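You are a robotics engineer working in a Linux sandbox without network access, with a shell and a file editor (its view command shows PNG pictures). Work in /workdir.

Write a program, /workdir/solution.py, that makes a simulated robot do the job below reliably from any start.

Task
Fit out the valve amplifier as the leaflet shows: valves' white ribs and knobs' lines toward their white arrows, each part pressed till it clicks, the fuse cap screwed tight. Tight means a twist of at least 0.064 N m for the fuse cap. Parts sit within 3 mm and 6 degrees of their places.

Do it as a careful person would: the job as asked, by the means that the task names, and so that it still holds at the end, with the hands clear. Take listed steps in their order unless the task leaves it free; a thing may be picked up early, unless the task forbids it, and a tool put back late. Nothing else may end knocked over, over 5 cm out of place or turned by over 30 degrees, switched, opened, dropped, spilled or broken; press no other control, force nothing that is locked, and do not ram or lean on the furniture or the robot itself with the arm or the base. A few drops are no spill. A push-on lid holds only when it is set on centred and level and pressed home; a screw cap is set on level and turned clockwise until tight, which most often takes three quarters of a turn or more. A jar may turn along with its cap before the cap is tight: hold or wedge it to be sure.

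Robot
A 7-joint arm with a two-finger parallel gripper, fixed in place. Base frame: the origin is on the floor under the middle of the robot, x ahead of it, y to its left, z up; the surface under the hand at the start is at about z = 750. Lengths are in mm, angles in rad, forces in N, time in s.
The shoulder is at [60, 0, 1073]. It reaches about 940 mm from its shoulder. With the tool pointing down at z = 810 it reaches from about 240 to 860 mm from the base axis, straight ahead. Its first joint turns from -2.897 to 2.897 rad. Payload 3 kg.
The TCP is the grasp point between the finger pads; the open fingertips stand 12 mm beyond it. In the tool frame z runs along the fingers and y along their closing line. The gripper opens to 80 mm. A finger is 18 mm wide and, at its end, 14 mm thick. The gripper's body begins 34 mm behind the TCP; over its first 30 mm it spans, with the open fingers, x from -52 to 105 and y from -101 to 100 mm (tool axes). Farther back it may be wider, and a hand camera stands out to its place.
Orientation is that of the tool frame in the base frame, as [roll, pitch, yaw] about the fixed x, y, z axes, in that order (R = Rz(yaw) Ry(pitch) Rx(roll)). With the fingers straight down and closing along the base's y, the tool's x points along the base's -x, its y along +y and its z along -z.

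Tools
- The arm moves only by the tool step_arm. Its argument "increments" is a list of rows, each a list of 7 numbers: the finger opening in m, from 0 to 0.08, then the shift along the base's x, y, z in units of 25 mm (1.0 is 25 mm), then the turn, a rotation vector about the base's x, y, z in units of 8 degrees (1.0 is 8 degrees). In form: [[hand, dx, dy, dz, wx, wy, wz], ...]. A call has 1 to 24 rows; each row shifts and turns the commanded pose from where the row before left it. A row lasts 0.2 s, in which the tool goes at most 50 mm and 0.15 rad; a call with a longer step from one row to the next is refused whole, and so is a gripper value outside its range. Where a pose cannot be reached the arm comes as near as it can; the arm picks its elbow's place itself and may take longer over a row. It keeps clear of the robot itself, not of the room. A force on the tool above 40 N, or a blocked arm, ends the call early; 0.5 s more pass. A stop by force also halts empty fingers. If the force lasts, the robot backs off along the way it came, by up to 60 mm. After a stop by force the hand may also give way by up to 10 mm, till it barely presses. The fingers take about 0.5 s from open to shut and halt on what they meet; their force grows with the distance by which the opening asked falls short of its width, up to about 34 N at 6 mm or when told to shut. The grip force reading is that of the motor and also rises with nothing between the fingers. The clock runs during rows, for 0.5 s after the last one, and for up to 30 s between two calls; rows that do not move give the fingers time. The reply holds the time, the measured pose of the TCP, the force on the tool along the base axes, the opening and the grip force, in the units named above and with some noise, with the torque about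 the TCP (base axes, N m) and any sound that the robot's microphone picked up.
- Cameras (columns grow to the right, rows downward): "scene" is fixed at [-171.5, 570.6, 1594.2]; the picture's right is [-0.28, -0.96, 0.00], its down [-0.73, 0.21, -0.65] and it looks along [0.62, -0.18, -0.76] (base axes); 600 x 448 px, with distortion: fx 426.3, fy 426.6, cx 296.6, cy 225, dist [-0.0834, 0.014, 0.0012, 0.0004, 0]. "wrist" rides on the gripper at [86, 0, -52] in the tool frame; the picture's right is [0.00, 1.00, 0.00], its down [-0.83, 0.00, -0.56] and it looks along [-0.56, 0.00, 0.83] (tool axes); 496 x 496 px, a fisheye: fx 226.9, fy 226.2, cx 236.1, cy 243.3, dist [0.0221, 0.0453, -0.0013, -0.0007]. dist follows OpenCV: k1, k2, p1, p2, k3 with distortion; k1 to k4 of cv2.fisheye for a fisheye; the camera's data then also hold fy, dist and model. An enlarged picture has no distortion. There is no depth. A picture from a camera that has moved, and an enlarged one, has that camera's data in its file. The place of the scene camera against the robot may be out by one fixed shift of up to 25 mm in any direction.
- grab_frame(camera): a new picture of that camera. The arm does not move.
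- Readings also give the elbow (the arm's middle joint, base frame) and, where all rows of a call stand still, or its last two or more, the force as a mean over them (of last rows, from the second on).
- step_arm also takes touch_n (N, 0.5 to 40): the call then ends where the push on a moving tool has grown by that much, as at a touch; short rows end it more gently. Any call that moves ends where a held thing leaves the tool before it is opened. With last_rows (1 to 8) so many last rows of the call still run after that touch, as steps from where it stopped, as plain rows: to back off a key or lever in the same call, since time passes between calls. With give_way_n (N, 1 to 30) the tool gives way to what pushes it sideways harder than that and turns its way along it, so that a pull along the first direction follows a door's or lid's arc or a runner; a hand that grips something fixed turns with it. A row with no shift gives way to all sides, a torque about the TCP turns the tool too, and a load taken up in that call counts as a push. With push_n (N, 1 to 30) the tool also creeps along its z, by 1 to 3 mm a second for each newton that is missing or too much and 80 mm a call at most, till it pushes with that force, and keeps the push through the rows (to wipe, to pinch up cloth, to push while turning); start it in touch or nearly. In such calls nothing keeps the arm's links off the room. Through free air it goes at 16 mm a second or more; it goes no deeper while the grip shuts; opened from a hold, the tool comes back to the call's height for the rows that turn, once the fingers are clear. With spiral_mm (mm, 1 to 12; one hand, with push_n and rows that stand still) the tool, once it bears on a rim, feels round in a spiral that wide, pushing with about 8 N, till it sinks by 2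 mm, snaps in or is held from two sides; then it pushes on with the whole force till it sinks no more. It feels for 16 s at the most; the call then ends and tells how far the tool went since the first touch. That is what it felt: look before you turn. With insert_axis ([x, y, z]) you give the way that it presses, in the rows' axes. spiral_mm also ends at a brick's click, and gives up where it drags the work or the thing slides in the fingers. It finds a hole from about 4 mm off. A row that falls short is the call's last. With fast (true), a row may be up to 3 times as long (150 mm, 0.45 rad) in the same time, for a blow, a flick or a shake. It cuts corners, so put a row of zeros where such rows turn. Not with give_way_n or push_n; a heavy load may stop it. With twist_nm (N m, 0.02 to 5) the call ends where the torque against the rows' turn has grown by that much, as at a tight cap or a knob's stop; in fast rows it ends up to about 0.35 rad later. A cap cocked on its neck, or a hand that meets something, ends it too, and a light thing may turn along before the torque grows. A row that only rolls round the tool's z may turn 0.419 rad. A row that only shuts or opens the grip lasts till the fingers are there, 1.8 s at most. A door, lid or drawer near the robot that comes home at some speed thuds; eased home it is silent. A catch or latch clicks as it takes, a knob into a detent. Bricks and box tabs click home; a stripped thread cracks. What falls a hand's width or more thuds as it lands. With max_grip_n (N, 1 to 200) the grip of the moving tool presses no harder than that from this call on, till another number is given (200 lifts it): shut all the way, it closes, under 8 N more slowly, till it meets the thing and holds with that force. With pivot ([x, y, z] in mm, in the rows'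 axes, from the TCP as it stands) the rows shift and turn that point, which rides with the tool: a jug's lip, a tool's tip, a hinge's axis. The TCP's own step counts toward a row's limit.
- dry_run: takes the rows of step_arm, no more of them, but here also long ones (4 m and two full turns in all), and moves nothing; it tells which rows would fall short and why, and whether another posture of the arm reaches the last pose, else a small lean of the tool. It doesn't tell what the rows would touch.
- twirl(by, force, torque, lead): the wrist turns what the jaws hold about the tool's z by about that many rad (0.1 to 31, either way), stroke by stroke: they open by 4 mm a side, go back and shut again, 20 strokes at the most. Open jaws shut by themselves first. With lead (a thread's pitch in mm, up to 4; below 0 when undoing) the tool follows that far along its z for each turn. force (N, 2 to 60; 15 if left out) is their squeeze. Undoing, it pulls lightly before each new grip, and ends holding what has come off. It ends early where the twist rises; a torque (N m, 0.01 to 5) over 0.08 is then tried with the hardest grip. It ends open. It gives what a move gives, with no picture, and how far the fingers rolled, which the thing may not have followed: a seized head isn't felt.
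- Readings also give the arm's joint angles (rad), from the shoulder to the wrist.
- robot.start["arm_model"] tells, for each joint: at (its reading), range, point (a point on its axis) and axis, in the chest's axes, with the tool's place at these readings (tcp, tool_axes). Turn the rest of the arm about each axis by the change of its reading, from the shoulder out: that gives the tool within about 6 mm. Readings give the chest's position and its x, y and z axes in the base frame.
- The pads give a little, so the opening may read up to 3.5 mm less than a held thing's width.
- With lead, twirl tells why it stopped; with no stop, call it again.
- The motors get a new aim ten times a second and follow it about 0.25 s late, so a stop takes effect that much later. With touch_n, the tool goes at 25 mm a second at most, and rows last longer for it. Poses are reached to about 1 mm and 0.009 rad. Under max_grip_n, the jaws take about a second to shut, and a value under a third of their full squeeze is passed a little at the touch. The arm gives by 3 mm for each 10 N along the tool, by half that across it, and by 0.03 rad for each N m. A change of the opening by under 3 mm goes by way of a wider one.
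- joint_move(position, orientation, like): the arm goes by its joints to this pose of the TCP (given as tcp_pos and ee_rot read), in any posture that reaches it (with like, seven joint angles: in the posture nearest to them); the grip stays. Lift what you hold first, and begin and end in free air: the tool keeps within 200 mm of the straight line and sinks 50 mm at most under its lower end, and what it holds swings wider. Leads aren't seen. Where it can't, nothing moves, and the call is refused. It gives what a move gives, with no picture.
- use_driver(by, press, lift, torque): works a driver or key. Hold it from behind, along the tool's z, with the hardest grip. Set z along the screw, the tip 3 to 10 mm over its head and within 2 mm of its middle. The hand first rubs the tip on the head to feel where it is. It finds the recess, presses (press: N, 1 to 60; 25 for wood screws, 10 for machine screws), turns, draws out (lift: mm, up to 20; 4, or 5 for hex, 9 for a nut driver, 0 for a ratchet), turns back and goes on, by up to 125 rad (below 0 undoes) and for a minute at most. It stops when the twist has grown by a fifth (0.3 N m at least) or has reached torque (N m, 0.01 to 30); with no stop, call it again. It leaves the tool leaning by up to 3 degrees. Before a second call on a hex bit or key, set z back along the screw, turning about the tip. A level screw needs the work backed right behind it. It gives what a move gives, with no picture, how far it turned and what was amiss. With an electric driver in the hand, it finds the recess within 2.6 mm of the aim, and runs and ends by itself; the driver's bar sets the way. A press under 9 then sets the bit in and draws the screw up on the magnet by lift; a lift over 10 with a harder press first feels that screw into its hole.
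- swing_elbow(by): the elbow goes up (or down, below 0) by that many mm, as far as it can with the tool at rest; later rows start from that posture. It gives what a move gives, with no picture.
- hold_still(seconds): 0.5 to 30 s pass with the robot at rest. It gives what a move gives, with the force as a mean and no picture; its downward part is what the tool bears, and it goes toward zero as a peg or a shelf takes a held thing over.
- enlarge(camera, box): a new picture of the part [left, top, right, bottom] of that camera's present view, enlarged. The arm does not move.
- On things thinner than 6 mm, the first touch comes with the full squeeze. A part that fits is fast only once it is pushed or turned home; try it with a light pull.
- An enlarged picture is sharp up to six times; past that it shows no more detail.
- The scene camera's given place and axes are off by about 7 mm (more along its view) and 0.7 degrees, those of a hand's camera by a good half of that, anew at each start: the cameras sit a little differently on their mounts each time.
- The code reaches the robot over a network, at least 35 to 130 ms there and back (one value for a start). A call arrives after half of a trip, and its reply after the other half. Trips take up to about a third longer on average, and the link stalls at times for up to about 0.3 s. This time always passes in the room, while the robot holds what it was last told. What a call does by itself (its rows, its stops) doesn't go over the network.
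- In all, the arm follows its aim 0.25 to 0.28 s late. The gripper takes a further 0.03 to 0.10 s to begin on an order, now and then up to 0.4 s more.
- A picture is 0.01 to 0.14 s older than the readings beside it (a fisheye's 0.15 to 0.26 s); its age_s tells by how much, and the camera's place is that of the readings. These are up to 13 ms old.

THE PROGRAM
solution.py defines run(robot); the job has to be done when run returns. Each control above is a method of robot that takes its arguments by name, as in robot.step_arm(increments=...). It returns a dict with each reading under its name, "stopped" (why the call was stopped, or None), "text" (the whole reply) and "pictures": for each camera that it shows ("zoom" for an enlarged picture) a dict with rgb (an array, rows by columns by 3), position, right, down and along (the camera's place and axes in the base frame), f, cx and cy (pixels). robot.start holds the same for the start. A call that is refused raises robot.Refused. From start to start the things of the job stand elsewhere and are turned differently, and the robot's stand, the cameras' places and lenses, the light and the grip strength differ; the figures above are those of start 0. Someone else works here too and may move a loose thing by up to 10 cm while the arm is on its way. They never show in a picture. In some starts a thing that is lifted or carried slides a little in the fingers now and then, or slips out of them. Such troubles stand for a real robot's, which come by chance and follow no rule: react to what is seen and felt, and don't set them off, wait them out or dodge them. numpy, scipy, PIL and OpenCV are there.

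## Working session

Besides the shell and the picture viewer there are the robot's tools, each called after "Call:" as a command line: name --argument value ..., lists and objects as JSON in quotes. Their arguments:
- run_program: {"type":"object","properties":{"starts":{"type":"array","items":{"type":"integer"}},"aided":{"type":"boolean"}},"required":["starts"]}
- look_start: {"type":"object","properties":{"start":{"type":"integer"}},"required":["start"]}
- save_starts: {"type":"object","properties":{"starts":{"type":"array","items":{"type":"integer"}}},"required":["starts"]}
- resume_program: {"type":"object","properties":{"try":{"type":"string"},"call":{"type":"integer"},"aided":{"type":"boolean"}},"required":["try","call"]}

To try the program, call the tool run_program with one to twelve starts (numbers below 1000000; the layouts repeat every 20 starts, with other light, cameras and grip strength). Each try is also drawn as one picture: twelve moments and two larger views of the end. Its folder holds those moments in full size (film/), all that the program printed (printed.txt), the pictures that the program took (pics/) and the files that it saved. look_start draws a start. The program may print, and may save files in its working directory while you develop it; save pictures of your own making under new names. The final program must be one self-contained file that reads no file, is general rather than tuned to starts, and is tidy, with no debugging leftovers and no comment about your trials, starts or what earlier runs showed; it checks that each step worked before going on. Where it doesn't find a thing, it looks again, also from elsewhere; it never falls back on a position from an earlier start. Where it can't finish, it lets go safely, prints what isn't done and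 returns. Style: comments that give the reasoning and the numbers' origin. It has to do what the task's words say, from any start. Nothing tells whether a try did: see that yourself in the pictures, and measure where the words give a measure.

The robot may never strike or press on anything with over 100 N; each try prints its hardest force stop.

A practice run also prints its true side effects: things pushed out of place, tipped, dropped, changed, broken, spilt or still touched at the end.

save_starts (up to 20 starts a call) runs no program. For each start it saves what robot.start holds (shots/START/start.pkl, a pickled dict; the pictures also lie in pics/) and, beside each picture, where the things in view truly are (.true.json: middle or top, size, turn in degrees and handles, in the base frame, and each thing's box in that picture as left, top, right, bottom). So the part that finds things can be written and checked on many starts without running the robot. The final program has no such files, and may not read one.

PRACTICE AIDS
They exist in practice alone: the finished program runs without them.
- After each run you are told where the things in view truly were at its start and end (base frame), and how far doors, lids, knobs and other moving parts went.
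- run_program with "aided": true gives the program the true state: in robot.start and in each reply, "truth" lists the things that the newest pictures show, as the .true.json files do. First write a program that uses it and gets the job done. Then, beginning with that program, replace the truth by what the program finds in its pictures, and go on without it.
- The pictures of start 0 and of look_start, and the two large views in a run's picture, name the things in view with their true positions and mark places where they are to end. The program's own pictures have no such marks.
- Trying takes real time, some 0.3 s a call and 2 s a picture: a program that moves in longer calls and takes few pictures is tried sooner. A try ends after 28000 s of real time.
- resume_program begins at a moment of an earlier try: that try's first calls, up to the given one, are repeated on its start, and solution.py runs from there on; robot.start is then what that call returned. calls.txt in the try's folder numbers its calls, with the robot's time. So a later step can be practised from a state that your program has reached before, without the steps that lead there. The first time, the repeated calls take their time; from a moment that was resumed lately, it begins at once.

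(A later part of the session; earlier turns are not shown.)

```bash
cd /workdir && cat src/h_sight.py src/h_tumbled.py
```

```text
# ---------------------------------------------------------------- seeing parts

LEVEL = np.eye(6)[:2]    # the freedoms of a standing part: shifts along x and y


def in_sight(part, view, points):
    """Which of these points (in the part's frame) neither the part itself nor the hand hides."""
    rims = np.array(part.kind.rims, float)
    rays = unit((view.centre - part.foot) @ part.turn - points)
    steps = np.geomspace(0.35, 1.2 * np.ptp(rims[:, 0]), 24)[:, None]
    x, y, z = np.moveaxis(points[:, None] + steps * rays[:, None], -1, 0)
    return ~(np.hypot(x, y) < np.interp(z, *rims.T, 0, 0) - 0.15).any(1) & view.shows(part.at(points))


def contour(part, view):
    """Points (in the part's frame) and tangents of those of its rims and side lines that show."""
    eye = (view.centre - part.foot) @ part.turn
    rims = np.array(part.kind.rims, float)
    angles = bearing(eye) + np.arange(0, 360, 10.0)
    points = [radius * toward(angles) + height * UP for height, radius in rims]
    tangents = [toward(angles + 90)] * len(rims)
    for (low, wide), (high, narrow) in zip(rims, rims[1:]):
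        # Rays graze a cone at this angle to either side of the direction toward the eye.
        cosine = (wide + (eye[2] - low) * (narrow - wide) / (high - low)) / (np.hypot(*eye[:2]) + 1e-9)
        if high - low > 2.5 and abs(cosine) < 0.8:
            shares = np.linspace(0.1, 0.9, int(np.clip(12 * (high - low) / (wide + narrow), 4, 16)))[:, None]
            for side in toward(bearing(eye) + np.degrees(np.arccos(cosine)) * np.array([-1, 1])):
                start, end = wide * side + low * UP, narrow * side + high * UP
                points.append(start + shares * (end - start))
                tangents.append(np.tile(unit(end - start), (len(shares), 1)))
    points, tangents = np.vstack(points), np.vstack(tangents)
    seen = in_sight(part, view, points) & (points[:, 2] >= part.sunk)
    return points[seen], tangents[seen]


def fit_part(view, part, freedoms=LEVEL, reach=4):
    """Move the part's model until its contour lies on the picture's edges. Returns score and part.

    Each freedom is a row of shift and rotation vector; up to reach times each is searched.
    The score is 0.35 to 0.7 for a true match and near 0 for clutter.
    """
    value, scale = 0.0, view.scale(part.middle)
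    for blur in (0.7, 0.35, 0.15):
        points, tangents = contour(part, view)
        if len(points) < 30:
            return 0.0, part
        pixels = view.project(part.at(points))
        across = -doubled(*unit(view.project(part.at(points + 0.1 * tangents)) - pixels).T)
        slopes = np.array([view.project(part.moved(*np.split(row, 2)).at(points)) - pixels for row in freedoms])
        edges = view.edges(blur / scale)

        def score(rows):
            return (read_at(edges, pixels + np.tensordot(rows, slopes, 1)) * across).sum(-1).mean(-1)

        starts = np.array(list(product(np.linspace(-reach, reach, 3 * reach + 1), repeat=len(freedoms))))
        best, value = climb(score, starts[score(starts).argmax()], [blur / 2] * len(freedoms), 2)
        part, reach = part.moved(*np.split(best @ freedoms, 2)), 0
    return value, part


def tint(rgb, white):
    """Lightness, redness and blueness as logarithms against white, which cancels the light."""
    red, green, blue = np.moveaxis(np.log((rgb + 10) / (white + 10)), -1, 0)
    return np.stack([green, red - green, blue - green], -1)


def colour_miss(view, part, white):
    """How far the part's colour is off, in units of what shade and reflections can change."""
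    kind = part.kind
    angles = bearing((view.centre - part.foot) @ part.turn) + np.linspace(-50, 50, 9)
    points = np.vstack([radius * toward(angles) + height * UP for height, radius in np.linspace(*kind.patch, 4)])
    points = points[in_sight(part, view, points)]
    if len(points) < 12:
        return np.inf
    seen = tint(np.median(view.sample(part.at(points)), 0), white)
    # Cameras differ most in how they render strong colours.
    leeway = np.array([0.5, 0.12, 0.15]) + np.abs(kind.colour[1:]).max() * np.array([0, 0.2, 0.2])
    return np.abs((seen - kind.colour) / leeway).max()


def match(view, part, white, reach=2):
    """Fit a standing part, and rate it by both its edges and its colour."""
    score, part = fit_part(view, part, reach=reach)
    miss = colour_miss(view, part, white)
    return (score - 0.1 * miss if miss < 1.6 else 0.0), part


def rim_peaks(view, rims, spot, half):
    """Likely places around spot for the foot of a thing with these rims, from circles in top views."""
    pitch = 0.8
    span = np.arange(-half, half, pitch)
    ring = grid(*[np.arange(-26, 27) * pitch] * 2)
    total = 0.0
    for height, radius in rims:
        edges = edge_map(view.sample(spot + grid(span, span, height)), 1.0)
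        weight = np.exp(-(np.linalg.norm(ring, axis=-1) - radius) ** 2)
        kernel = doubled(*np.moveaxis(unit(ring), -1, 0)[:2]) * (weight / weight.sum())[..., None]
        total = total + sum(cv2.filter2D(edges[..., k], -1, kernel[..., k]) for k in (0, 1)) / len(rims)
    rows, columns = np.nonzero((total == ndimage.maximum_filter(total, 11)) & (total > 0.1))
    return (spot + grid(span, span)[rows, columns])[np.argsort(-total[rows, columns])[:25]]


def off_sight_line(view, point, others):
    """How far the others lie from the line of sight to point."""
    return np.linalg.norm(np.cross(others - view.centre, unit(point - view.centre)), axis=-1)


def ring_tint(view, middle, white):
    """The tint of a level ring of radius 6.5, which fits on the fuse's stand and on a valve's top."""
    return tint(np.percentile(view.sample(middle + 6.5 * toward(np.arange(0, 360, 15))), 60, axis=0), white)


def likely_feet(view, kind, spot, half, white):
    """Places within half of spot where a part of this kind may stand."""
    if kind is FUSE:
        # Its black stand is easier to see, and glints don't mimic it. In red that measures -1.0
        # to -1.6 against white, other round things -0.85 or more.
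        return [foot for foot in rim_peaks(view, FUSE_STAND, spot, half)
                if ring_tint(view, foot + FUSE_STAND[-1][0] * UP, white)[:2].sum() < -0.95]
    # From above only its dark top (-0.7 or less) tells a valve from a capacitor.
    return [foot for foot in rim_peaks(view, kind.rims, spot, half)
            if kind not in VALVES or ring_tint(view, foot + (kind.height - 2) * UP, white)[0] < -0.55]


def find_parts(view, kinds, spot, half, white, fixed):
    """The upright parts of these kinds within half of a spot on the table, the surest first.

    fixed holds points of the chassis and the leaflet, whose fittings and drawings look like parts.
    """
    rated = []
    for kind in kinds:
        for level in kind.levels:
            # A part just outside the window would fall inside it if taken to stand lower.
            for foot in likely_feet(view, kind, spot + level * UP, half if level else half - 20, white):
                part = Part(kind, foot, sunk=FUSE_STAND[-1][0] if kind is FUSE else -1.0)
                if colour_miss(view, part, white) < 3 and off_sight_line(view, part.top, fixed).min() > 8:
                    rate, part = match(view, part, white, reach=0 if kind is FUSE else 2)
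                    rated.append((rate - (0 if level else 0.06), part))
    parts = []
    # Tall parts come first: a valve's dark top passes for the cap.
    for rate, part in sorted(rated, key=lambda found: (found[1].kind.height < TALL, -found[0])):
        # Two readings of one thing share its place or the line of sight to its top.
        twice = any(part.overlaps(other) or off_sight_line(view, part.top, other.top) < other.kind.radius
                    for other in parts)
        if rate > part.kind.sure and not twice and view.shows(np.array([part.foot, part.top])).all():
            parts.append(part)
    return parts


def read_rib(view, part):
    """The angle of a valve's white rib from the model's mark, or None if it doesn't show."""
    # Farther round than 80 degrees the white socket shows beside the base.
    angles = bearing((view.centre - part.foot) @ part.turn) + np.arange(-80.0, 80.1, 0.5)
    # The rib is a bar 3 mm (11 degrees) wide; its outline is centred on its own middle, at radius 15.8.
    points = 15.8 * toward(angles) + np.arange(23.0, 31.0)[:, None, None] * UP
    blue = np.log(np.median(view.sample(part.at(points))[..., 2], 0) + 10)
    bar = ndimage.uniform_filter1d(blue, 12)
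    lead = np.minimum(bar[28:-28] - bar[:-56], bar[28:-28] - bar[56:])    # against 14 degrees to each side
    peak = lead.argmax() + 28
    if lead.max() < 0.35:
        return None
    near = slice(peak - 24, peak + 25)
    weight = np.clip((blue[near] - blue[peak]) / lead.max() + 0.7, 0, 0.4)
    return wrap(weight @ angles[near] / weight.sum())


KNOB_TOP = 19.4


def line_slant(view, part):
    """The angle, up to some 20 degrees, of a knob's black line from the model's mark, or None."""
    along, across = np.arange(-6.0, 10.0, 0.25), np.arange(-6.0, 6.01, 0.1)
    light = lightness(view.sample(part.at(grid(along, across, KNOB_TOP))))
    # The line is 2 mm wide and has the same cream on both sides, unlike a shadow or the knob's edge.
    bar = ndimage.uniform_filter1d(light, 8, axis=0)
    left, right = bar[:-44] - bar[22:-22], bar[44:] - bar[22:-22]
    lead = np.minimum(left, right) - np.abs(left - right)
    cuts = np.nonzero(lead.max(0) > 0.2)[0]
    if len(cuts) < 12:    # 3 mm of its 9
        return None
    middles = []
    for cut in cuts:
        row = lead[:, cut].argmax() + 22
        near = slice(row - 20, row + 21)
        weight = np.clip((bar[row, cut] - light[near, cut]) / lead[:, cut].max() + 0.75, 0, 0.5)
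        middles.append(weight @ across[near] / weight.sum())
    return np.degrees(np.arctan(theilslopes(middles, along[cuts])[0]))


def read_line(view, part):
    """The same wherever the line points: it starts from the darkest spoke of the knob's top."""
    spokes = np.linspace(3, 7, 9)[:, None, None] * toward(np.arange(0.0, 360, 5)) + KNOB_TOP * UP
    light = lightness(view.sample(part.at(spokes))).mean(0)
    angle = 5.0 * np.argmax(np.minimum(np.roll(light, 8), np.roll(light, -8)) - light)
    for _ in range(2):
        slant = line_slant(view, part.moved(rotation=angle * part.turn[:, 2]))
        if slant is None:
            return None
        angle += slant
    return wrap(angle)


def with_mark(view, part):
    """The part turned so that its mark lies where the picture has it, or None."""
    angle = 0.0 if part.kind.mark is None else (read_line if part.kind is KNOB else read_rib)(view, part)
    return None if angle is None else part.moved(rotation=angle * part.turn[:, 2])


def as_held(view, part, tool):
    """The part in the fingers as the view has it; tool holds the tool's axes.

    One view can hardly tell a slide toward the camera from one upward, so the simplest account
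    wins: no slide, then one along a single axis, then one with a tilt.
    """
    x, y, z, tilt = *np.hstack([tool.T, np.zeros((3, 3))]), np.r_[0, 0, 0, 2 * tool[:, 1]]
    fits = [(max(fit_part(view, part, np.array([x, y]), 1)[0], 0.2), part)]
    for freedoms, reach, doubt in (([z, y / 12], 12, 0.04), ([x, y / 8], 8, 0.08), ([x, z, tilt], 6, 0.16)):
        score, slid = fit_part(view, part, np.array(freedoms), reach)
        if np.linalg.norm(slid.foot - part.foot) > 2.5:    # less is within the errors of sight
            fits.append((score - doubt, slid))
    part = max(fits, key=lambda fit: fit[0])[1]
    return part.moved(rotation=turn_in_hand(view, part) * part.turn[:, 2])


def turn_in_hand(view, part):
    """The best guess of how far the held part's mark lies from the model's."""
    angle, trust = None, 0.0
    if part.kind is KNOB:       # its flutes turn it by a few degrees as the fingers shut
        angle, trust = line_slant(view, fit_part(view, part, reach=3)[1]), 1.0
    if part.kind in VALVES:     # this reading and the one before the grasp are each good to 1.2 degrees
        base = Part(replace(part.kind, rims=part.kind.rims[:2]), part.foot, part.turn)    # the fingers hide the glass
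        angle, trust = read_rib(view, fit_part(view, base, reach=2)[1]), 0.5
    return trust * angle if angle is not None and abs(angle) < 10 else 0.0


def as_seated(view, part):
    """The part as it stands on or up to 15 mm over its seat, with its mark read, or None."""
    sideways = unit(np.cross(part.middle - view.centre, UP))
    score, seen = fit_part(view, part.moved(5 * UP), np.array([[*UP, 0, 0, 0], [*sideways / 5, 0, 0, 0]]), 10)
    # A bare seat can score 0.3 and a part hardly under 0.35; a mark that shows is proof of its own.
    return with_mark(view, seen) if score > (0.33 if part.kind.mark is None else 0.22) else None


# ---------------------------------------------------------------- a valve that has fallen over

# The valves' tray, measured in pictures: a square board with five holes. Its frame lies on the
# table under its middle.
TRAY_HALF, TRAY_TOP = 95.0, 20.0
TRAY_HOLES = np.array([(0, -64), (0, 0), (-64, 64), (0, 64), (64, 64)])

BASE = 23.0    # the middle of a valve's base
# Lit from above instead of by the table, the bases have these tints, and the anode is grey.
LYING_TINTS = {PREAMP: (-1.2, 0.0, 0.06), OUTPUT: (-0.95, 0.36, -0.31), RECTIFIER: (-1.4, 0.95, -0.08)}
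ANODE_TINT = (-1.05, 0.05, 0.0)


def draw_tray(points):
    board = np.abs(points[..., :2]).max(-1)
    holes = np.linalg.norm(points[..., None, :2] - TRAY_HOLES, axis=-1).min(-1)
    return (board < TRAY_HALF) & (holes > 10.5), (np.abs(board - TRAY_HALF) < 6) | (holes < 18)


def find_tray(view, spot, yaw):
    """Score and frame of the tray near a spot on the table, turned up to 30 degrees from yaw."""
    span = np.arange(-200.0, 200, 1.5)
    points = spot + grid(span, span, TRAY_TOP)
    score, pixel, yaw = turned_match(view.sample(points, lightness(view.rgb)), view.shows(points), draw_tray,
                                     yaw + np.arange(-30, 31, 1.5), 1.5)
    return score, Frame(points[pixel] - TRAY_TOP * UP, yaw)


def lying(kind, base, angle, slope=0.0):
    """A valve with its base at that point and its top toward angle; its frame's x points down."""
    turn = Rotation.from_euler("ZY", [angle, 90 - slope], degrees=True).as_matrix()
    return Part(kind, base - BASE * turn[:, 2], turn)


def lying_valves(view, kind, spot, half, white):
    """Level valves that may lie within half of spot and about as high, the likeliest first.

    The picture is turned to every direction and searched for the colours of base and anode,
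    the four side lines and the stripes of the pins. A valve rates 0.5 to 0.9, and so does
    some clutter.
    """
    span, found = np.arange(-half - 30.0, half + 30.0), []
    glass = [(h, np.interp(h, *np.transpose(kind.outline))) for h in np.arange(42, kind.height - 14, 12)]
    colour = np.array(LYING_TINTS[kind])

    def at(image, height, side=0.0):
        """For each place of the base, what the image holds at that point of the valve."""
        return np.roll(image, (-round(side), round(BASE - height)), (0, 1))

    for angle in range(0, 360, 8):
        points = Frame(spot, angle).world(grid(span, span))
        top = view.sample(points)
        tints, lengthwise = tint(cv2.medianBlur(top, 5), white), -edge_map(top, 1.0)[..., 0]
        base = cv2.blur(tints, (9, 15)) - colour
        anode = at(cv2.blur(tints, (int(kind.height) - 60, 7)), kind.height / 2 + 13) - ANODE_TINT
        miss = np.maximum(np.abs(base) / ([0.6, 0.1, 0.1] + colour[1] * np.array([0, 0.15, 0.1])),
                          np.abs(anode) / [0.6, 0.12, 0.12]).max(-1)
        lines = ndimage.maximum_filter1d(cv2.blur(lengthwise, (15, 1)), 5, axis=0)
        sides = np.mean([np.mean([at(lines, height, sign * radius) for height, radius in line], 0)
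                         for line in ([(BASE, 15)], glass) for sign in (-1, 1)], 0)
        rate = sides + 0.5 * at(cv2.blur(lengthwise, (9, 19)), 8) - 0.2 * miss ** 2
        peaks = (rate == ndimage.maximum_filter(rate, 15)) & (rate > 0.45) & (np.hypot(span, span[:, None]) < half)
        found += [(value, lying(kind, point, angle)) for value, point in zip(rate[peaks], points[peaks])]
    parts = []
    for _, part in sorted(found, key=lambda item: -item[0]):
        apart = all(np.linalg.norm(part.middle - other.middle) > 25 for other in parts)
        if apart and view.shows(np.array([part.foot, part.top])).all():
            parts.append(part)
    return parts


def fit_lying(above, aside, guess):
    """Score and place of a fallen valve; the view from above gives all but its height and slope."""
    kind, base = guess.kind, guess.at(BASE * UP)
    shape = replace(kind, rims=(*kind.rims[:2], *kind.outline[5:-2], *kind.rims[2:]))    # with the glass's bulge
    sight = unit(base - above.centre)
    side, none = unit(np.cross(sight, guess.turn[:, 2])), np.zeros(3)
    across = np.block([[side, none], [np.cross(side, sight), none], [none, 1.5 * sight]])
    beyond = np.block([[sight, none], [none, side]])
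    fits = []
    for slope in range(-30, 31, 10):     # it may lean on the tray or the chassis
        part = lying(shape, base, bearing(guess.turn[:, 2]), slope)
        for view, freedoms, reach in ((above, across, 3), (aside, beyond[:1], 45), (above, across, 2), (aside, beyond, 4)):
            _, part = fit_part(view, part, freedoms, reach)
        fits.append((np.mean([fit_part(view, part, across, 0)[0] for view in (above, aside)]), part))
    score, part = max(fits, key=lambda fit: fit[0])
    axis = part.turn[:, 2]
    return score, lying(kind, part.at(BASE * UP), bearing(axis), np.degrees(np.arcsin(axis[2])))


# The angle between a valve's axis and the fingers, as the tilt that the hand would have with
# the valve upright. A lying valve and a standing one both leave room for 45 degrees; a grasp
# nearly square to it needs the least room, but can only lay it down elsewhere.
SLANTED, SQUARE = (45, 40, 50), (90, -90, 75, -75, 105, -105, 60, -60, 120, -120)
WIDE = 43.0    # the opening that goes round a base and its rib


def side_grasp(valve, tilt, height, over):
    """The pose with the TCP that far over the lying valve's axis; the camera is toward its foot for a tilt above 0."""
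    return pose_from(valve.at([-over, 0, height]), valve.turn @ axes([0, 0, 0, 180 * (tilt < 0), tilt, 0]))


def best_side_grasp(part, tilts, points, onward):
    """Cost, valve, grasp and last pose of the best way to move a lying valve.

    onward(held) gives the cost and the pose of putting it down so held.
    """
    heights = part.kind.grips if tilts is SLANTED else (45.0, BASE, *part.kind.grips)
    # With the TCP 5 over the axis the fingers' corners stay 3 off the ground at any tilt.
    options = [(0.3 * abs(twist) + 2.0 * rank + (over - 5), twist, tilt, height, over)
               for twist in range(-30, 31, 10) for rank, tilt in enumerate(tilts) for height in heights for over in (5, 8)]
    own = round_points(part.kind.outline)
    best = (np.inf, None, None, None)
    for cost, twist, tilt, height, over in sorted(options):
        if cost >= best[0]:
            break
        valve = part.moved(rotation=twist * part.turn[:, 2])
        grasp = side_grasp(valve, tilt, height, over)
        cost += rating(grasp, np.vstack([points, part.at(own[np.abs(own[:, 2] - height) > 25])]), WIDE)
        if cost < best[0]:
            more, last = onward(valve.in_tool(grasp))
            best = min(best, (cost + more, valve, grasp, last), key=lambda b: b[0])
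    return best


def beds_on(tray, kind, standing, points):
    """Places on the tray, the nearest to its middle first, where a valve can lie for a slanted grasp."""
    offsets = (0, -32, 32, -60, 60)
    for u, v in sorted(product(offsets, offsets), key=np.linalg.norm):
        for angle in range(0, 360, 20):
            middle = tray.world([u, v, TRAY_TOP + kind.radius - 1])
            bed = lying(kind, middle - (kind.height / 2 - BASE) * toward(angle), angle)
            borne = tray.local(bed.at([[0, 0, BASE], [0, 0, 0.7 * kind.height]]))
            grasp = side_grasp(bed, SLANTED[0], kind.grips[-1], 8)
            if (np.abs(borne[:, :2]).max() < TRAY_HALF - 15 and rating(grasp, points, WIDE) == 0
                    and clearance([grasp], standing, WIDE, bed.in_tool(grasp)) > 12):
                yield bed


def plan_standing_up(part, tray, standing, heading):
    """Valve, grasp and last pose of a move that stands it in a free hole, or else lays it where
    the next move can do that. None if there is no room; standing holds the points of all else."""
    kind = part.kind
    holes = [tray.world([*hole, kind.stands]) for hole in TRAY_HOLES]
    holes = [hole for hole in holes if np.linalg.norm(standing - hole - 30 * UP, axis=1).min() > kind.radius + 6]
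    # The table may bear flat things that nobody looked for, so away from the valve it counts as 20 higher.
    table = np.r_[part.middle[:2], tray.origin[2]] + grid(*[np.arange(-160, 161, 7.0)] * 2).reshape(-1, 3)
    table[np.linalg.norm((table - part.middle)[:, :2], axis=1) > kind.height / 2 + 20, 2] += 20
    points = np.vstack([standing, table, tray.world(block_points([-TRAY_HALF] * 2, [TRAY_HALF] * 2, 0, TRAY_TOP))])

    def cheapest(options):
        return min(options, key=lambda option: option[0], default=(np.inf, None))

    def to_hole(held):
        return cheapest(best_placing(held, hole, None, points, heading) for hole in holes)

    def to_bed(held):
        poses = [held.pose_to_put(bed.foot, bed.turn) for bed in beds]
        return cheapest((rating(pose, points, WIDE) + rank, pose) for rank, pose in enumerate(poses))

    beds = list(islice(beds_on(tray, kind, standing, points), 12))
    cost, *move = best_side_grasp(part, SLANTED, points, to_hole)
    other, *detour = best_side_grasp(part, SQUARE, points, to_bed)
    if min(cost, other) == np.inf:
        return None
    return move if cost < other + 30 else detour    # a detour is worth as much as a tight fit
```

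```bash
cd /workdir && ls runs | tail -12; cat runs/038_start406/printed.txt | head -40; cat runs/038_start406/x.txt | tail -60 | cut -c1-200; cat src/z_dev.py src/zz_drop.py
```

```text
034_start403
034_start405
034_start406
034_start408
034_start411
034_start412
034_start417
034_start419
035_start406
036_start406
037_start406
038_start406
loose ['output valve']
-- preamp valve [([285.0, -45.0, 34.0], 92, 97)]
stood [ 280. -102.    6.] 71 [([281.0, -104.0, 40.0], 0, 75)] 97
!! the hand has no room to take the preamp valve [([281.0, -104.0, 40.0], 0, 75)] 97
-- output valve [([226.0, 29.0, 51.0], 0, -24), ([269.0, 132.0, 15.0], 91, -49)]
!! a move was stopped in row 12: the force on the tool passed its limit at 44 N (the readings are from after the stop); the commanded pose is now the measured one [([226.0, 29.0, 51.0], 0, -24), ([283.0, -105.0, 120.0], 1, 101)] 116
-- rectifier valve [([-123.0, -35.0, 77.0], 78, -85)]
!! the mark of the rectifier valve does not show [([187.0, -72.0, 37.0], 86, 150)] 147
122 533.5 move<go<travel 24 [ 738.7   80.1 1014.9   10.6  -13.3    0.1] F [-1.  -0.8 -0.1] o 38.4 ['stops so far: 1, the hardest at 44 N']
123 536.3 move<go<travel 11 [ 791.7  138.7 1013.4   47.1   -0.4    0.1] F [0.4 0.3 0. ] o 38.4 ['stops so far: 1, the hardest at 44 N']
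124 537.1 settle<travel<look_from 1 [ 791.7  138.6 1013.7   47.1   -0.3    0.1] F [-0.   0.1 -0.1] o 38.4 ['stops so far: 1, the hardest at 44 N']
126 540.7 move<go<travel 3 [ 793.5  140.1 1022.9   47.1   -0.3    0.1] F [ 0.6  0.  -0.1] o 38.4 ['stops so far: 1, the hardest at 44 N']
127 541.5 settle<travel<look_from 1 [ 793.5  140.  1023.    47.    -0.3    0.1] F [-0.2 -0.1  0.1] o 38.4 ['stops so far: 1, the hardest at 44 N']
129 545.9 move<go<travel 9 [ 569.6  194.6 1013.9   47.    -0.3    0.1] F [-0.7  0.4 -1.4] o 38.4 ['stops so far: 1, the hardest at 44 N']
130 546.7 settle<travel<look_from 1 [ 569.6  194.6 1013.9   47.    -0.3    0.1] F [-0.1  0.5 -0. ] o 38.4 ['stops so far: 1, the hardest at 44 N']
132 551.2 move<go<travel 9 [ 628.2  329.5 1067.6   47.    -0.4    0.1] F [-0.5 -0.3 -0.3] o 38.4 ['stops so far: 1, the hardest at 44 N']
133 552.0 settle<travel<look_from 1 [ 628.1  329.6 1067.4   47.    -0.3    0.1] F [0.  0.  0.4] o 38.4 ['stops so far: 1, the hardest at 44 N']
135 556.8 move<go<travel 11 [824.5 189.3 990.1  47.2  11.5   0.1] F [ 0.   0.8 -0.1] o 38.4 ['stops so far: 1, the hardest at 44 N']
136 557.6 settle<travel<look_from 1 [824.4 189.4 990.3  47.2  11.5   0.1] F [ 0.  -0.1  0.1] o 38.4 ['stops so far: 1, the hardest at 44 N']
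138 561.9 move<go<travel 8 [ 793.5   10.2 1012.4   47.1   -0.     0.2] F [-0.5 -0.5 -0.1] o 38.4 ['stops so far: 1, the hardest at 44 N']
139 562.7 settle<travel<look_from 1 [ 793.6   10.5 1012.5   47.1   -0.1    0.2] F [-0.  -0.3  0.4] o 38.4 ['stops so far: 1, the hardest at 44 N']
141 567.7 move<go<travel 12 [668.6 374.7 989.   46.8  11.6   0.3] F [-0.1 -0.4  0.4] o 38.4 ['stops so far: 1, the hardest at 44 N']
142 568.5 settle<travel<look_from 1 [668.7 374.8 989.3  46.8  11.7   0.3] F [ 0.3 -0.  -0.1] o 38.4 ['stops so far: 1, the hardest at 44 N']
144 573.2 move<go<travel 10 [ 401.3  347.9 1013.7   47.1   -0.1    0.3] F [ 0.3 -0.4  0.9] o 38.4 ['stops so far: 1, the hardest at 44 N']
145 574.0 settle<travel<look_from 1 [ 401.4  347.9 1013.8   47.1   -0.1    0.3] F [-0.2  0.1 -0.1] o 38.4 ['stops so far: 1, the hardest at 44 N']
147 578.8 move<go<travel 9 [512.3 461.7 933.2  46.8  -0.2  -0. ] F [-0.1  0.2  0. ] o 38.4 ['stops so far: 1, the hardest at 44 N']
148 579.6 settle<travel<look_from 1 [512.1 461.8 933.4  46.8  -0.2   0.1] F [ 0.1 -0.1 -0.2] o 38.4 ['stops so far: 1, the hardest at 44 N']
150 582.4 move<go<travel 7 [418.2 354.5 906.   45.9  11.8   0.5] F [ 0.1 -0.6 -0.7] o 38.4 ['stops so far: 1, the hardest at 44 N']
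151 583.1 settle<travel<look_from 1 [418.2 354.4 906.   45.9  11.7   0.4] F [-0.1 -0.1  0.3] o 38.4 ['stops so far: 1, the hardest at 44 N']
153 589.3 move<go<travel 24 [497.  440.3 916.5 226.   11.9   0. ] F [0.4 0.  0.6] o 38.4 ['stops so far: 1, the hardest at 44 N']
154 590.3 move<go<travel 2 [496.7 439.5 906.5 225.9  11.9   0. ] F [ 0.   0.5 -0.2] o 38.4 ['stops so far: 1, the hardest at 44 N']
155 591.1 settle<travel<look_from 1 [496.7 439.5 906.6 225.9  11.9   0. ] F [-0.   0.   0.1] o 38.4 ['stops so far: 1, the hardest at 44 N']
157 596.7 move<go<travel 22 [447.  339.3 906.2  80.7  11.8   0.3] F [-0.7  0.5  0.1] o 38.4 ['stops so far: 1, the hardest at 44 N']
158 597.5 settle<travel<look_from 1 [447.  339.4 906.3  80.7  11.8   0.3] F [ 0.1 -0.2 -0.1] o 38.4 ['stops so far: 1, the hardest at 44 N']
160 601.5 move<go<travel 13 [ 509.5  438.8 1064.6   46.8   -0.1   -0.1] F [-0.2 -0.1 -0.1] o 38.4 ['stops so far: 1, the hardest at 44 N']
161 602.3 settle<travel<look_from 1 [ 509.5  438.7 1064.7   46.9   -0.1   -0.1] F [0.2 0.1 0.3] o 38.4 ['stops so far: 1, the hardest at 44 N']
163 605.8 move<go<travel 5 [485.1 444.9 986.8  46.8  -0.3   0.3] F [0.2 0.3 0. ] o 38.4 ['stops so far: 1, the hardest at 44 N']
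164 606.6 settle<travel<look_from 1 [485.1 445.  986.9  46.8  -0.3   0.3] F [ 0.  -0.   0.4] o 38.4 ['stops so far: 1, the hardest at 44 N']
166 609.2 move<go<travel 6 [409.3 360.9 960.1  45.8  11.9   0.4] F [ 0.2 -0.2  0.1] o 38.4 ['stops so far: 1, the hardest at 44 N']
167 610.0 settle<travel<look_from 1 [409.2 361.1 960.2  45.8  11.9   0.4] F [-0.2 -0.3  0.1] o 38.4 ['stops so far: 1, the hardest at 44 N']
169 615.7 move<go<travel 20 [410.4 419.1 872.9 119.7 -29.6 -22.5] F [ 0.2 -0.1 -0.5] o 43.5 ['stops so far: 1, the hardest at 44 N']
170 616.5 settle<travel<take_across 1 [410.5 419.  873.  119.7 -29.5 -22.5] F [-0.1 -0.  -0.2] o 43.5 ['stops so far: 1, the hardest at 44 N']
171 617.5 move<trim<take_across 2 [411.6 419.1 873.  119.7 -29.6 -22.5] F [ 0.7 -0.6 -0.5] o 43.5 ['stops so far: 1, the hardest at 44 N']
172 619.6 move<take_across<stand_up 7 [414.9 432.9 841.7 119.7 -29.6 -22.5] F [-0.1 -0.1  0.6] o 43.5 ['stops so far: 1, the hardest at 44 N']
173 620.9 grip<take_across<stand_up 2 [414.8 432.8 841.7 119.7 -29.5 -22.5] F [ 0.1 -0.1 -0. ] o 26.5 ['stops so far: 1, the hardest at 44 N']
174 622.6 move<go<take_across 6 [412.4 418.9 872.5 119.7 -29.5 -22.5] F [-0.  -0.3 -0.3] o 26.5 ['stops so far: 1, the hardest at 44 N']
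175 628.1 move<go<travel 24 [694.   74.3 967.1  46.3  44.3   0.9] F [-1.   0.  -0.5] o 25.7 ['stops so far: 1, the hardest at 44 N']
176 629.7 move<go<travel 5 [694.1  75.6 873.7  46.4  44.3   0.9] F [-0.7  0.5  0.4] o 26.3 ['stops so far: 1, the hardest at 44 N']
177 630.5 settle<travel<set_down 1 [694.1  75.6 873.7  46.4  44.3   0.9] F [ 0.1  0.2 -0.7] o 26.3 ['stops so far: 1, the hardest at 44 N']
178 631.5 move<trim<set_down 2 [693.2  74.6 874.6  46.4  44.3   0.9] F [ 0.2  0.2 -0.4] o 26.3 ['stops so far: 1, the hardest at 44 N']
179 633.1 move<lower<set_down 6 [691.7  74.7 862.5  46.4  44.3   0.9] F [-1.3 -0.5  2.8] o 26.3 ['stops so far: 1, the hardest at 44 N', 'stopped in row 5: the force on the tool changed by as much as 
180 634.2 move<lower<set_down 3 [692.2  74.9 862.4  46.3  44.3   0.9] F [-0.5 -0.7  0.5] o 26.0 ['stops so far: 1, the hardest at 44 N', 'stopped in row 2: the force on the tool changed by as much as 
181 643.1 lower<set_down<stand_up 2 [692.1  77.4 854.2  48.5  45.    0.9] F [-1.8 -1.3  6.8] o 26.0 ['the tool went since the first touch: [-0.2, 3.0, -7.8]', 'stops so far: 1, the hardest at 44 N', '
182 644.1 move<set_down<stand_up 2 [692.   77.5 853.9  48.   45.    0.7] F [-0.1 -0.2 -1.3] o 26.0 ['stops so far: 1, the hardest at 44 N', 'stopped in row 2: the force on the tool changed by as much 
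183 645.3 grip<let_go<set_down 2 [692.   77.1 853.9  48.   45.1   0.8] F [ 0.1  0.1 -0.3] o 36.6 ['stops so far: 1, the hardest at 44 N']
184 646.7 move<go<let_go 4 [692.6  77.8 883.6  48.   45.1   0.8] F [ 0.1 -0.   0. ] o 36.6 ['heard: crash', 'stops so far: 1, the hardest at 44 N']
185 649.1 move<go<travel 9 [685.4  67.5 927.3  46.7   0.1  -0.2] F [-0.5  0.   0.4] o 36.6 ['stops so far: 1, the hardest at 44 N']
186 649.9 settle<travel<look_from 1 [685.5  67.6 927.3  46.7   0.2  -0.2] F [-0.   0.2 -0. ] o 36.6 ['stops so far: 1, the hardest at 44 N']
188 654.1 move<go<travel 17 [708.5  75.  928.5 166.7   0.2   0.2] F [-0.3  0.2  0.4] o 36.6 ['stops so far: 1, the hardest at 44 N']
189 654.9 settle<travel<look_from 1 [708.4  75.  928.4 166.7   0.2   0.2] F [ 0.1  0.5 -0. ] o 36.6 ['stops so far: 1, the hardest at 44 N']
191 660.5 move<go<travel 24 [694.4  90.5 928.  -32.1   0.1  -0. ] F [0.1 0.8 0. ] o 36.6 ['stops so far: 1, the hardest at 44 N']
192 662.6 move<go<travel 7 [691.1  92.6 928.5 -73.5   0.2   0.1] F [-0.1  1.2  0.6] o 36.6 ['stops so far: 1, the hardest at 44 N']
193 663.4 settle<travel<look_from 1 [691.2  92.5 928.4 -73.4   0.2   0.1] F [-0.1  0.4  0.2] o 36.6 ['stops so far: 1, the hardest at 44 N']
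195 669.0 move<go<travel 24 [699.9  66.4 928.4 106.5  -0.1   0.2] F [-0.2  1.4 -0.1] o 36.6 ['stops so far: 1, the hardest at 44 N']
196 669.8 settle<travel<look_from 1 [700.   66.4 928.4 106.5  -0.1   0.2] F [-0.3  0.1 -0. ] o 36.6 ['stops so far: 1, the hardest at 44 N']
198 674.0 move<go<travel 17 [681.9  83.1 928.  -13.3   0.1   0.1] F [ 0.3  0.8 -0.9] o 36.6 ['stops so far: 1, the hardest at 44 N']
199 674.9 settle<travel<look_from 1 [682.   83.1 928.1 -13.2   0.1   0.1] F [-0.  -0.1  0.3] o 36.6 ['stops so far: 1, the hardest at 44 N']
real 573.4831023216248


# ================================================================ DEV ONLY
import pickle, time, sys
np.set_printoptions(precision=2, suppress=True, linewidth=220)
LOG = open('x.txt', 'w')
def log(*a): print(*a, file=LOG, flush=True)
class Spy:
    SKIP = ('t','tcp_pos','ee_rot','contact_force','mean force','wrist_torque','opening','gripper_force','joint angles','elbow','chest position','chest axes',"joints allow a turn about the tool's z of")
    def __init__(s, robot):
        s.robot = robot; s.start = robot.start; s.Refused = robot.Refused; s.calls = []; s.truth = robot.start.get('truth', []); s.t0 = time.time(); s.tag = {}
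        pickle.dump(robot.start, open('start.pkl', 'wb'))
    def __getattr__(s, name):
        def call(**kw):
            f = sys._getframe(1); chain = []
            while f and len(chain) < 6:
                if f.f_code.co_name not in ('follow', 'run', '<module>', '<listcomp>'): chain.append(f.f_code.co_name)
                if f.f_code.co_name == 'run': break
                f = f.f_back
            r = getattr(s.robot, name)(**kw)
            if 'truth' in r and r['pictures']: s.truth = r['truth']
            keep = {k: v for k, v in r.items() if k != 'pictures'}
            keep['pictures'] = {c: {k: v for k, v in p.items() if k != 'rgb'} for c, p in r.get('pictures', {}).items()}
            s.calls.append((name, kw, keep, chain, dict(s.tag)))
            extra = [l[:90] for l in r['text'].split('\n') if l.split(':')[0] not in s.SKIP] if name in ('step_arm', 'hold_still') else ''
            if 'tcp_pos' in r:
                log(len(s.calls), f"{r['t']:.1f}", '<'.join(chain[:3]), len(kw.get('increments', [])) or name[:4], np.round(measured_pose(r), 1), 'F', np.round(r.get('mean force', r['contact_force']), 1), 'o', r['opening'], extra or '')
            return r
        return call
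    def save(s):
        pickle.dump(s.calls, open('calls.pkl', 'wb')); log('real', time.time() - s.t0)
import traceback
STEPS = STEPS[7:]
def run(robot):
    spy = Spy(robot)
    try:
        job = Job(spy); job.find_bearings(); arm = job.arm
        rng = np.random.default_rng(int(abs(job.chassis.origin[0]) * 1e6) % 2 ** 31)
        def tag(what, **more): spy.tag = dict(what=what, mount=arm.mount, chassis=(job.chassis.origin, job.chassis.yaw), leaflet=(job.leaflet.origin, job.leaflet.yaw), white=job.white, part=None, **more)
        drops = {rng.integers(0, 2) if rng.random() < .5 else rng.integers(4, 6), rng.integers(2, 4), *rng.choice([6, 7, 8], 2, replace=False)}
        for k, (kind, place) in enumerate(STEPS):
            tag('work')
            try:
                if k not in drops: job.taken = None; job.attempt(kind, place, 0)
                else:
                    job.pick(job.locate(kind, place, 0), place)
                    goal = shifted(job.home(place), (kind.entry + 16) * UP)
                    way = route(arm.aim, goal, 750 + TALLEST + 12 + job.held.foot[2], job.obstacles(), arm.opening, job.held, -toward(job.heading))
                    poses = [p for a, b in zip([arm.aim] + way, way) for p in between(a, b, 45, 8.4)]
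                    at = int(rng.integers(1, max(2, len(poses) - 3))); rows = []
                    for i, pose in enumerate(poses[:min(at + 3, len(poses) - 2)]):
                        turn = Rotation.from_matrix(axes(pose) @ axes(arm.aim).T).as_rotvec(degrees=True)
                        rows.append([0.0 if i < at else (kind.width + 11) / 1000, *((pose - arm.aim)[:3] / 25).tolist(), *(turn / 8).tolist()]); arm.aim = pose.copy()
                    arm.reading = spy.step_arm(increments=rows); arm.jaws = kind.width + 11; job.held = None; arm.aim = arm.pose
                    log('DROP', kind.name, at, len(poses), poses[at])
            except Exception as e:
                log('!!', kind.name, e)
                if job.held:
                    try: job.put_back()
                    except Exception: pass
            job.fitted.append(Part(kind, np.r_[place[:2], kind.sits], spin(kind.mark or 0.0)))
        T = {}
        for spot in ((310, -35), (310, 130), (290, -200), (60, -170), (60, 0), (60, 150), (-170, -150)):
            spot = job.chassis.world([*spot, 20])
            if job.look_from(spot, 300, 0, 10):
                tag('search', spot=spot); arm.zoom(spot + corners([(-112, -112, 0), (112, 112, 0)]))
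                T.update({(t['name'], tuple(np.round(np.array(t['centre']) / 8))): t for t in spy.truth})
        tag('scene'); arm.picture('scene'); T.update({(t['name'], tuple(np.round(np.array(t['centre']) / 8))): t for t in spy.truth})
        for t in T.values():
            if t['tilt'] > 10 and t['name'] in [k.name for k, _ in STEPS]:
                log('LIES', t['name'], job.chassis.local(t['centre']), t['tilt'], t['yaw'], t['size'], t['foot_top_z'])
                for turn, slant in ((0, 8), (55, 32), (-55, 32)):
                    c = np.array(t['centre'])
                    if c[2] > 740 and job.look_from(c, 220, turn, slant): tag('near', spot=c); arm.zoom(c + corners([(-60, -60, 0), (60, 60, 0)]))
    except Exception: print(traceback.format_exc())
    finally: spy.save()
```

```bash
cd /workdir && cat src/zz_watch.py && awk 'length > 120 {print FILENAME": "FNR": "length}' src/[a-y]_*.py; grep -l "left the fingers" runs/*/printed.txt | while read f; do echo $f $(grep "left the fingers" $f | head -3 | tr '\n' ';'); done; ls runs/032_start301
```

```text
import traceback
_Job, _run = Job, run
def nearest(spy, part):
    T = [t for t in spy.truth if t['name'] == part.kind.name]
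    t = min(T, key=lambda t: np.linalg.norm(t['centre'] - part.middle), default=None)
    if t is None: return ''
    e = part.middle - t['centre']
    return f"err {e} tilt {t['tilt']} yaw {wrap(bearing(part.turn[:, 0]) - t['yaw'] - part.kind.mark) if part.kind.mark else 0:.1f}" + (' !!OFF' if np.abs(e).max() > 2.6 or t['tilt'] > 2 else '')
class Job(_Job):
    def tag(self, what, part=None, **more):
        self.arm.robot.tag = dict(what=what, mount=self.arm.mount, chassis=(self.chassis.origin, self.chassis.yaw), leaflet=(self.leaflet.origin, self.leaflet.yaw), white=self.white, part=part and (part.kind.name, part.foot.copy(), part.turn.copy()), **more)
    def calibrate(self):
        ok = super().calibrate(); log('CAL', ok, self.chassis, self.arm.mount[:3], np.degrees(self.arm.mount[3:]), self.leaflet, self.white); return ok
    def note_parts(self, spot, half):
        self.tag('note', spot=spot, half=half); t = time.time(); seen = super().note_parts(spot, half)
        log('NOTE', half, len(seen), 'loose', len(self.loose), f'{time.time() - t:.1f}s')
        for p in seen:
            n = nearest(self.arm.robot, p)
            if '!!' in n or half > 120: log('    ', p.kind.name, self.chassis.local(p.foot), n)
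        return seen
    def plan(self, part, place):
        t = time.time(); r = super().plan(part, place); log('PLAN', part.kind.name, round(r[0], 1), r[1], nearest(self.arm.robot, part), f'{time.time() - t:.1f}s'); self.tag('pre', part); return r
    def look_in_hand(self):
        old = self.held; self.tag('hand', old.in_room(self.arm.pose)); super().look_in_hand()
        e = self.held.foot - old.foot
        log('HAND', old.kind.name, nearest(self.arm.robot, old.in_room(self.arm.pose)), '->', nearest(self.arm.robot, self.held.in_room(self.arm.pose))[-9:], f'!!SLID {e}' if np.abs(e).max() > 0.1 else '')
    def follow_chassis(self, place):
        old = self.chassis; self.tag('seat'); super().follow_chassis(place)
        if self.chassis is not old: log('!!CHASSIS', old, self.chassis)
    def on_seat(self, kind, place):
        foot, yaw = self.seat(kind, place); self.tag('done', Part(kind, foot, spin(yaw or 0.0)))
        for p in super().on_seat(kind, place):
            log('SEAT', kind.name, p and (round(p.foot[2] - foot[2], 1), round(wrap(bearing(p.turn[:, 0]) - (yaw or 0)), 1), nearest(self.arm.robot, p)), repr(self.arm.sounds)); yield p
    def work(self):
        try: super().work()
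        except Exception: log('!!STOP', traceback.format_exc()); raise
    def attempt(self, kind, place, number):
        log('STEP', kind.name, place[:2], number)
        try: super().attempt(kind, place, number)
        except Trouble as e:
            log('!!TROUBLE', e); self.tag('trouble'); self.arm.picture(); self.arm.picture('scene')
            log('!!truth', [(t['centre'], t['tilt']) for t in self.arm.robot.truth if t['name'] == kind.name]); raise
def run(robot):
    spy = Spy(robot)
    try: _run(spy)
    except Exception: log('!!CRASH', traceback.format_exc()); print(traceback.format_exc()[-600:])
    finally: spy.save()
src/h_tumbled.py: 85: 123
src/h_tumbled.py: 113: 123
runs/024_start112/printed.txt valve shield, attempt 1: the valve shield has left the fingers;
runs/027_start149/printed.txt rectifier valve, attempt 1: the rectifier valve has left the fingers;output valve, attempt 5: the output valve has left the fingers;
runs/028_start203/printed.txt output valve, attempt 1: the output valve has left the fingers;
runs/028_start205/printed.txt valve shield, attempt 1: the valve shield has left the fingers;rectifier valve, attempt 1: the rectifier valve has left the fingers;
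runs/028_start209/printed.txt valve shield, attempt 1: the valve shield has left the fingers;
runs/031_start219/printed.txt capacitor, attempt 1: the capacitor has left the fingers;
runs/032_start301/printed.txt preamp valve, attempt 1: the preamp valve has left the fingers;
runs/032_start308/printed.txt rectifier valve, attempt 1: the rectifier valve has left the fingers;
runs/032_start310/printed.txt output valve, attempt 1: the output valve has left the fingers;
runs/032_start311/printed.txt rectifier valve, attempt 1: the rectifier valve has left the fingers;
runs/033_start310/printed.txt pointer knob, attempt 1: the pointer knob has left the fingers;
runs/033_start311/printed.txt capacitor, attempt 1: the capacitor has left the fingers;
calls.txt
film
film.png
pics
printed.txt
solution.py
```

```bash
cd /workdir && for r in 024_start112 027_start149 028_start203 028_start205 028_start209 033_start310 033_start311; do echo == $r; grep -B3 "left the fingers" runs/$r/x.txt | grep -v "^[0-9]* [0-9.]* settle" | cut -c1-260 | head -9; done
```

```text
== 024_start112
303 615.1 grip<pick<attempt 2 [689.4 169.  835.6  50.1   0.8   0.3] F [ 0.1 -0.1 -0. ] o 38.3 
304 616.6 move<go<pick 5 [689.9 169.5 861.4  50.1   0.8   0.3] F [-0.1  0.  -0.2] o 38.3 
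305 618.9 move<go<travel 11 [625.4 274.6 955.5  49.7   1.5  -0.2] F [-1.2  1.1 -0.2] o 0.0 ['heard: thud', 'stopped in row 9: the held thing left the tool; the commanded pose is now the measured one']
!!TROUBLE the valve shield has left the fingers
== 027_start149
564 780.2 move<go<pick 5 [803.9 158.  851.5  70.1   0.5   0. ] F [ 0.1 -0.2  0.3] o 36.8 
565 781.6 grip<pick<attempt 2 [803.9 158.  851.3  70.1   0.5   0. ] F [ 0.  -0.   0.1] o 26.5 
566 784.0 move<go<pick 5 [804.3 157.5 876.4  70.2   0.5   0. ] F [ 0.1  0.1 -0.2] o 0.1 ['stopped in row 5: the held thing left the tool; the commanded pose is now the measured one']
!!TROUBLE the rectifier valve has left the fingers
--
757 1036.4 grip<pick<attempt 2 [850.4 111.  831.8  75.9   7.7  -0. ] F [-0.3  0.3  0.2] o 27.9 
758 1038.0 move<go<pick 5 [850.8 112.4 856.7  75.9   7.7  -0. ] F [0.1 0.2 0.1] o 27.9 
759 1040.0 move<go<travel 18 [816.3 145.3 975.3  71.3   8.1   0.2] F [-0.1  2.4  0.5] o 0.0 ['stopped in row 7: the held thing left the tool; the commanded pose is now the measured one']
!!TROUBLE the output valve has left the fingers
== 028_start203
== 028_start205
== 028_start209
== 033_start310
221 313.5 grip<pick<attempt 2 [293.2 509.9 773.2  51.2  -0.1   0.1] F [ 0. -0.  0.] o 19.5 
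222 315.1 move<go<pick 5 [292.7 509.6 797.6  51.2  -0.1   0.1] F [ 0.5  0.2 -0.2] o 19.5 
223 317.8 move<go<travel 16 [503.7 369.8 885.8  47.1  -0.3   0.2] F [ 1.1 -2.  -0.7] o 0.1 ['stopped in row 11: the held thing left the tool; the commanded pose is now the measured on']
!!TROUBLE the pointer knob has left the fingers
== 033_start311
237 341.9 move<pick<attempt 6 [749.8  32.5 816.   41.   -0.3  -0. ] F [-0.1 -0.3  0.8] o 44.8 
238 343.5 grip<pick<attempt 2 [749.7  32.5 816.   41.   -0.3  -0. ] F [ 0.  -0.   0.2] o 33.3 
239 345.8 move<go<pick 5 [750.   32.4 841.3  41.   -0.3  -0. ] F [-0.1  0.   0.3] o 0.0 ['stopped in row 5: the held thing left the tool; the commanded pose is now the measured one']
!!TROUBLE the capacitor has left the fingersgrep: runs/028_start203/x.txt: No such file or directory
grep: runs/028_start205/x.txt: No such file or directory
grep: runs/028_start209/x.txt: No such file or directory
```

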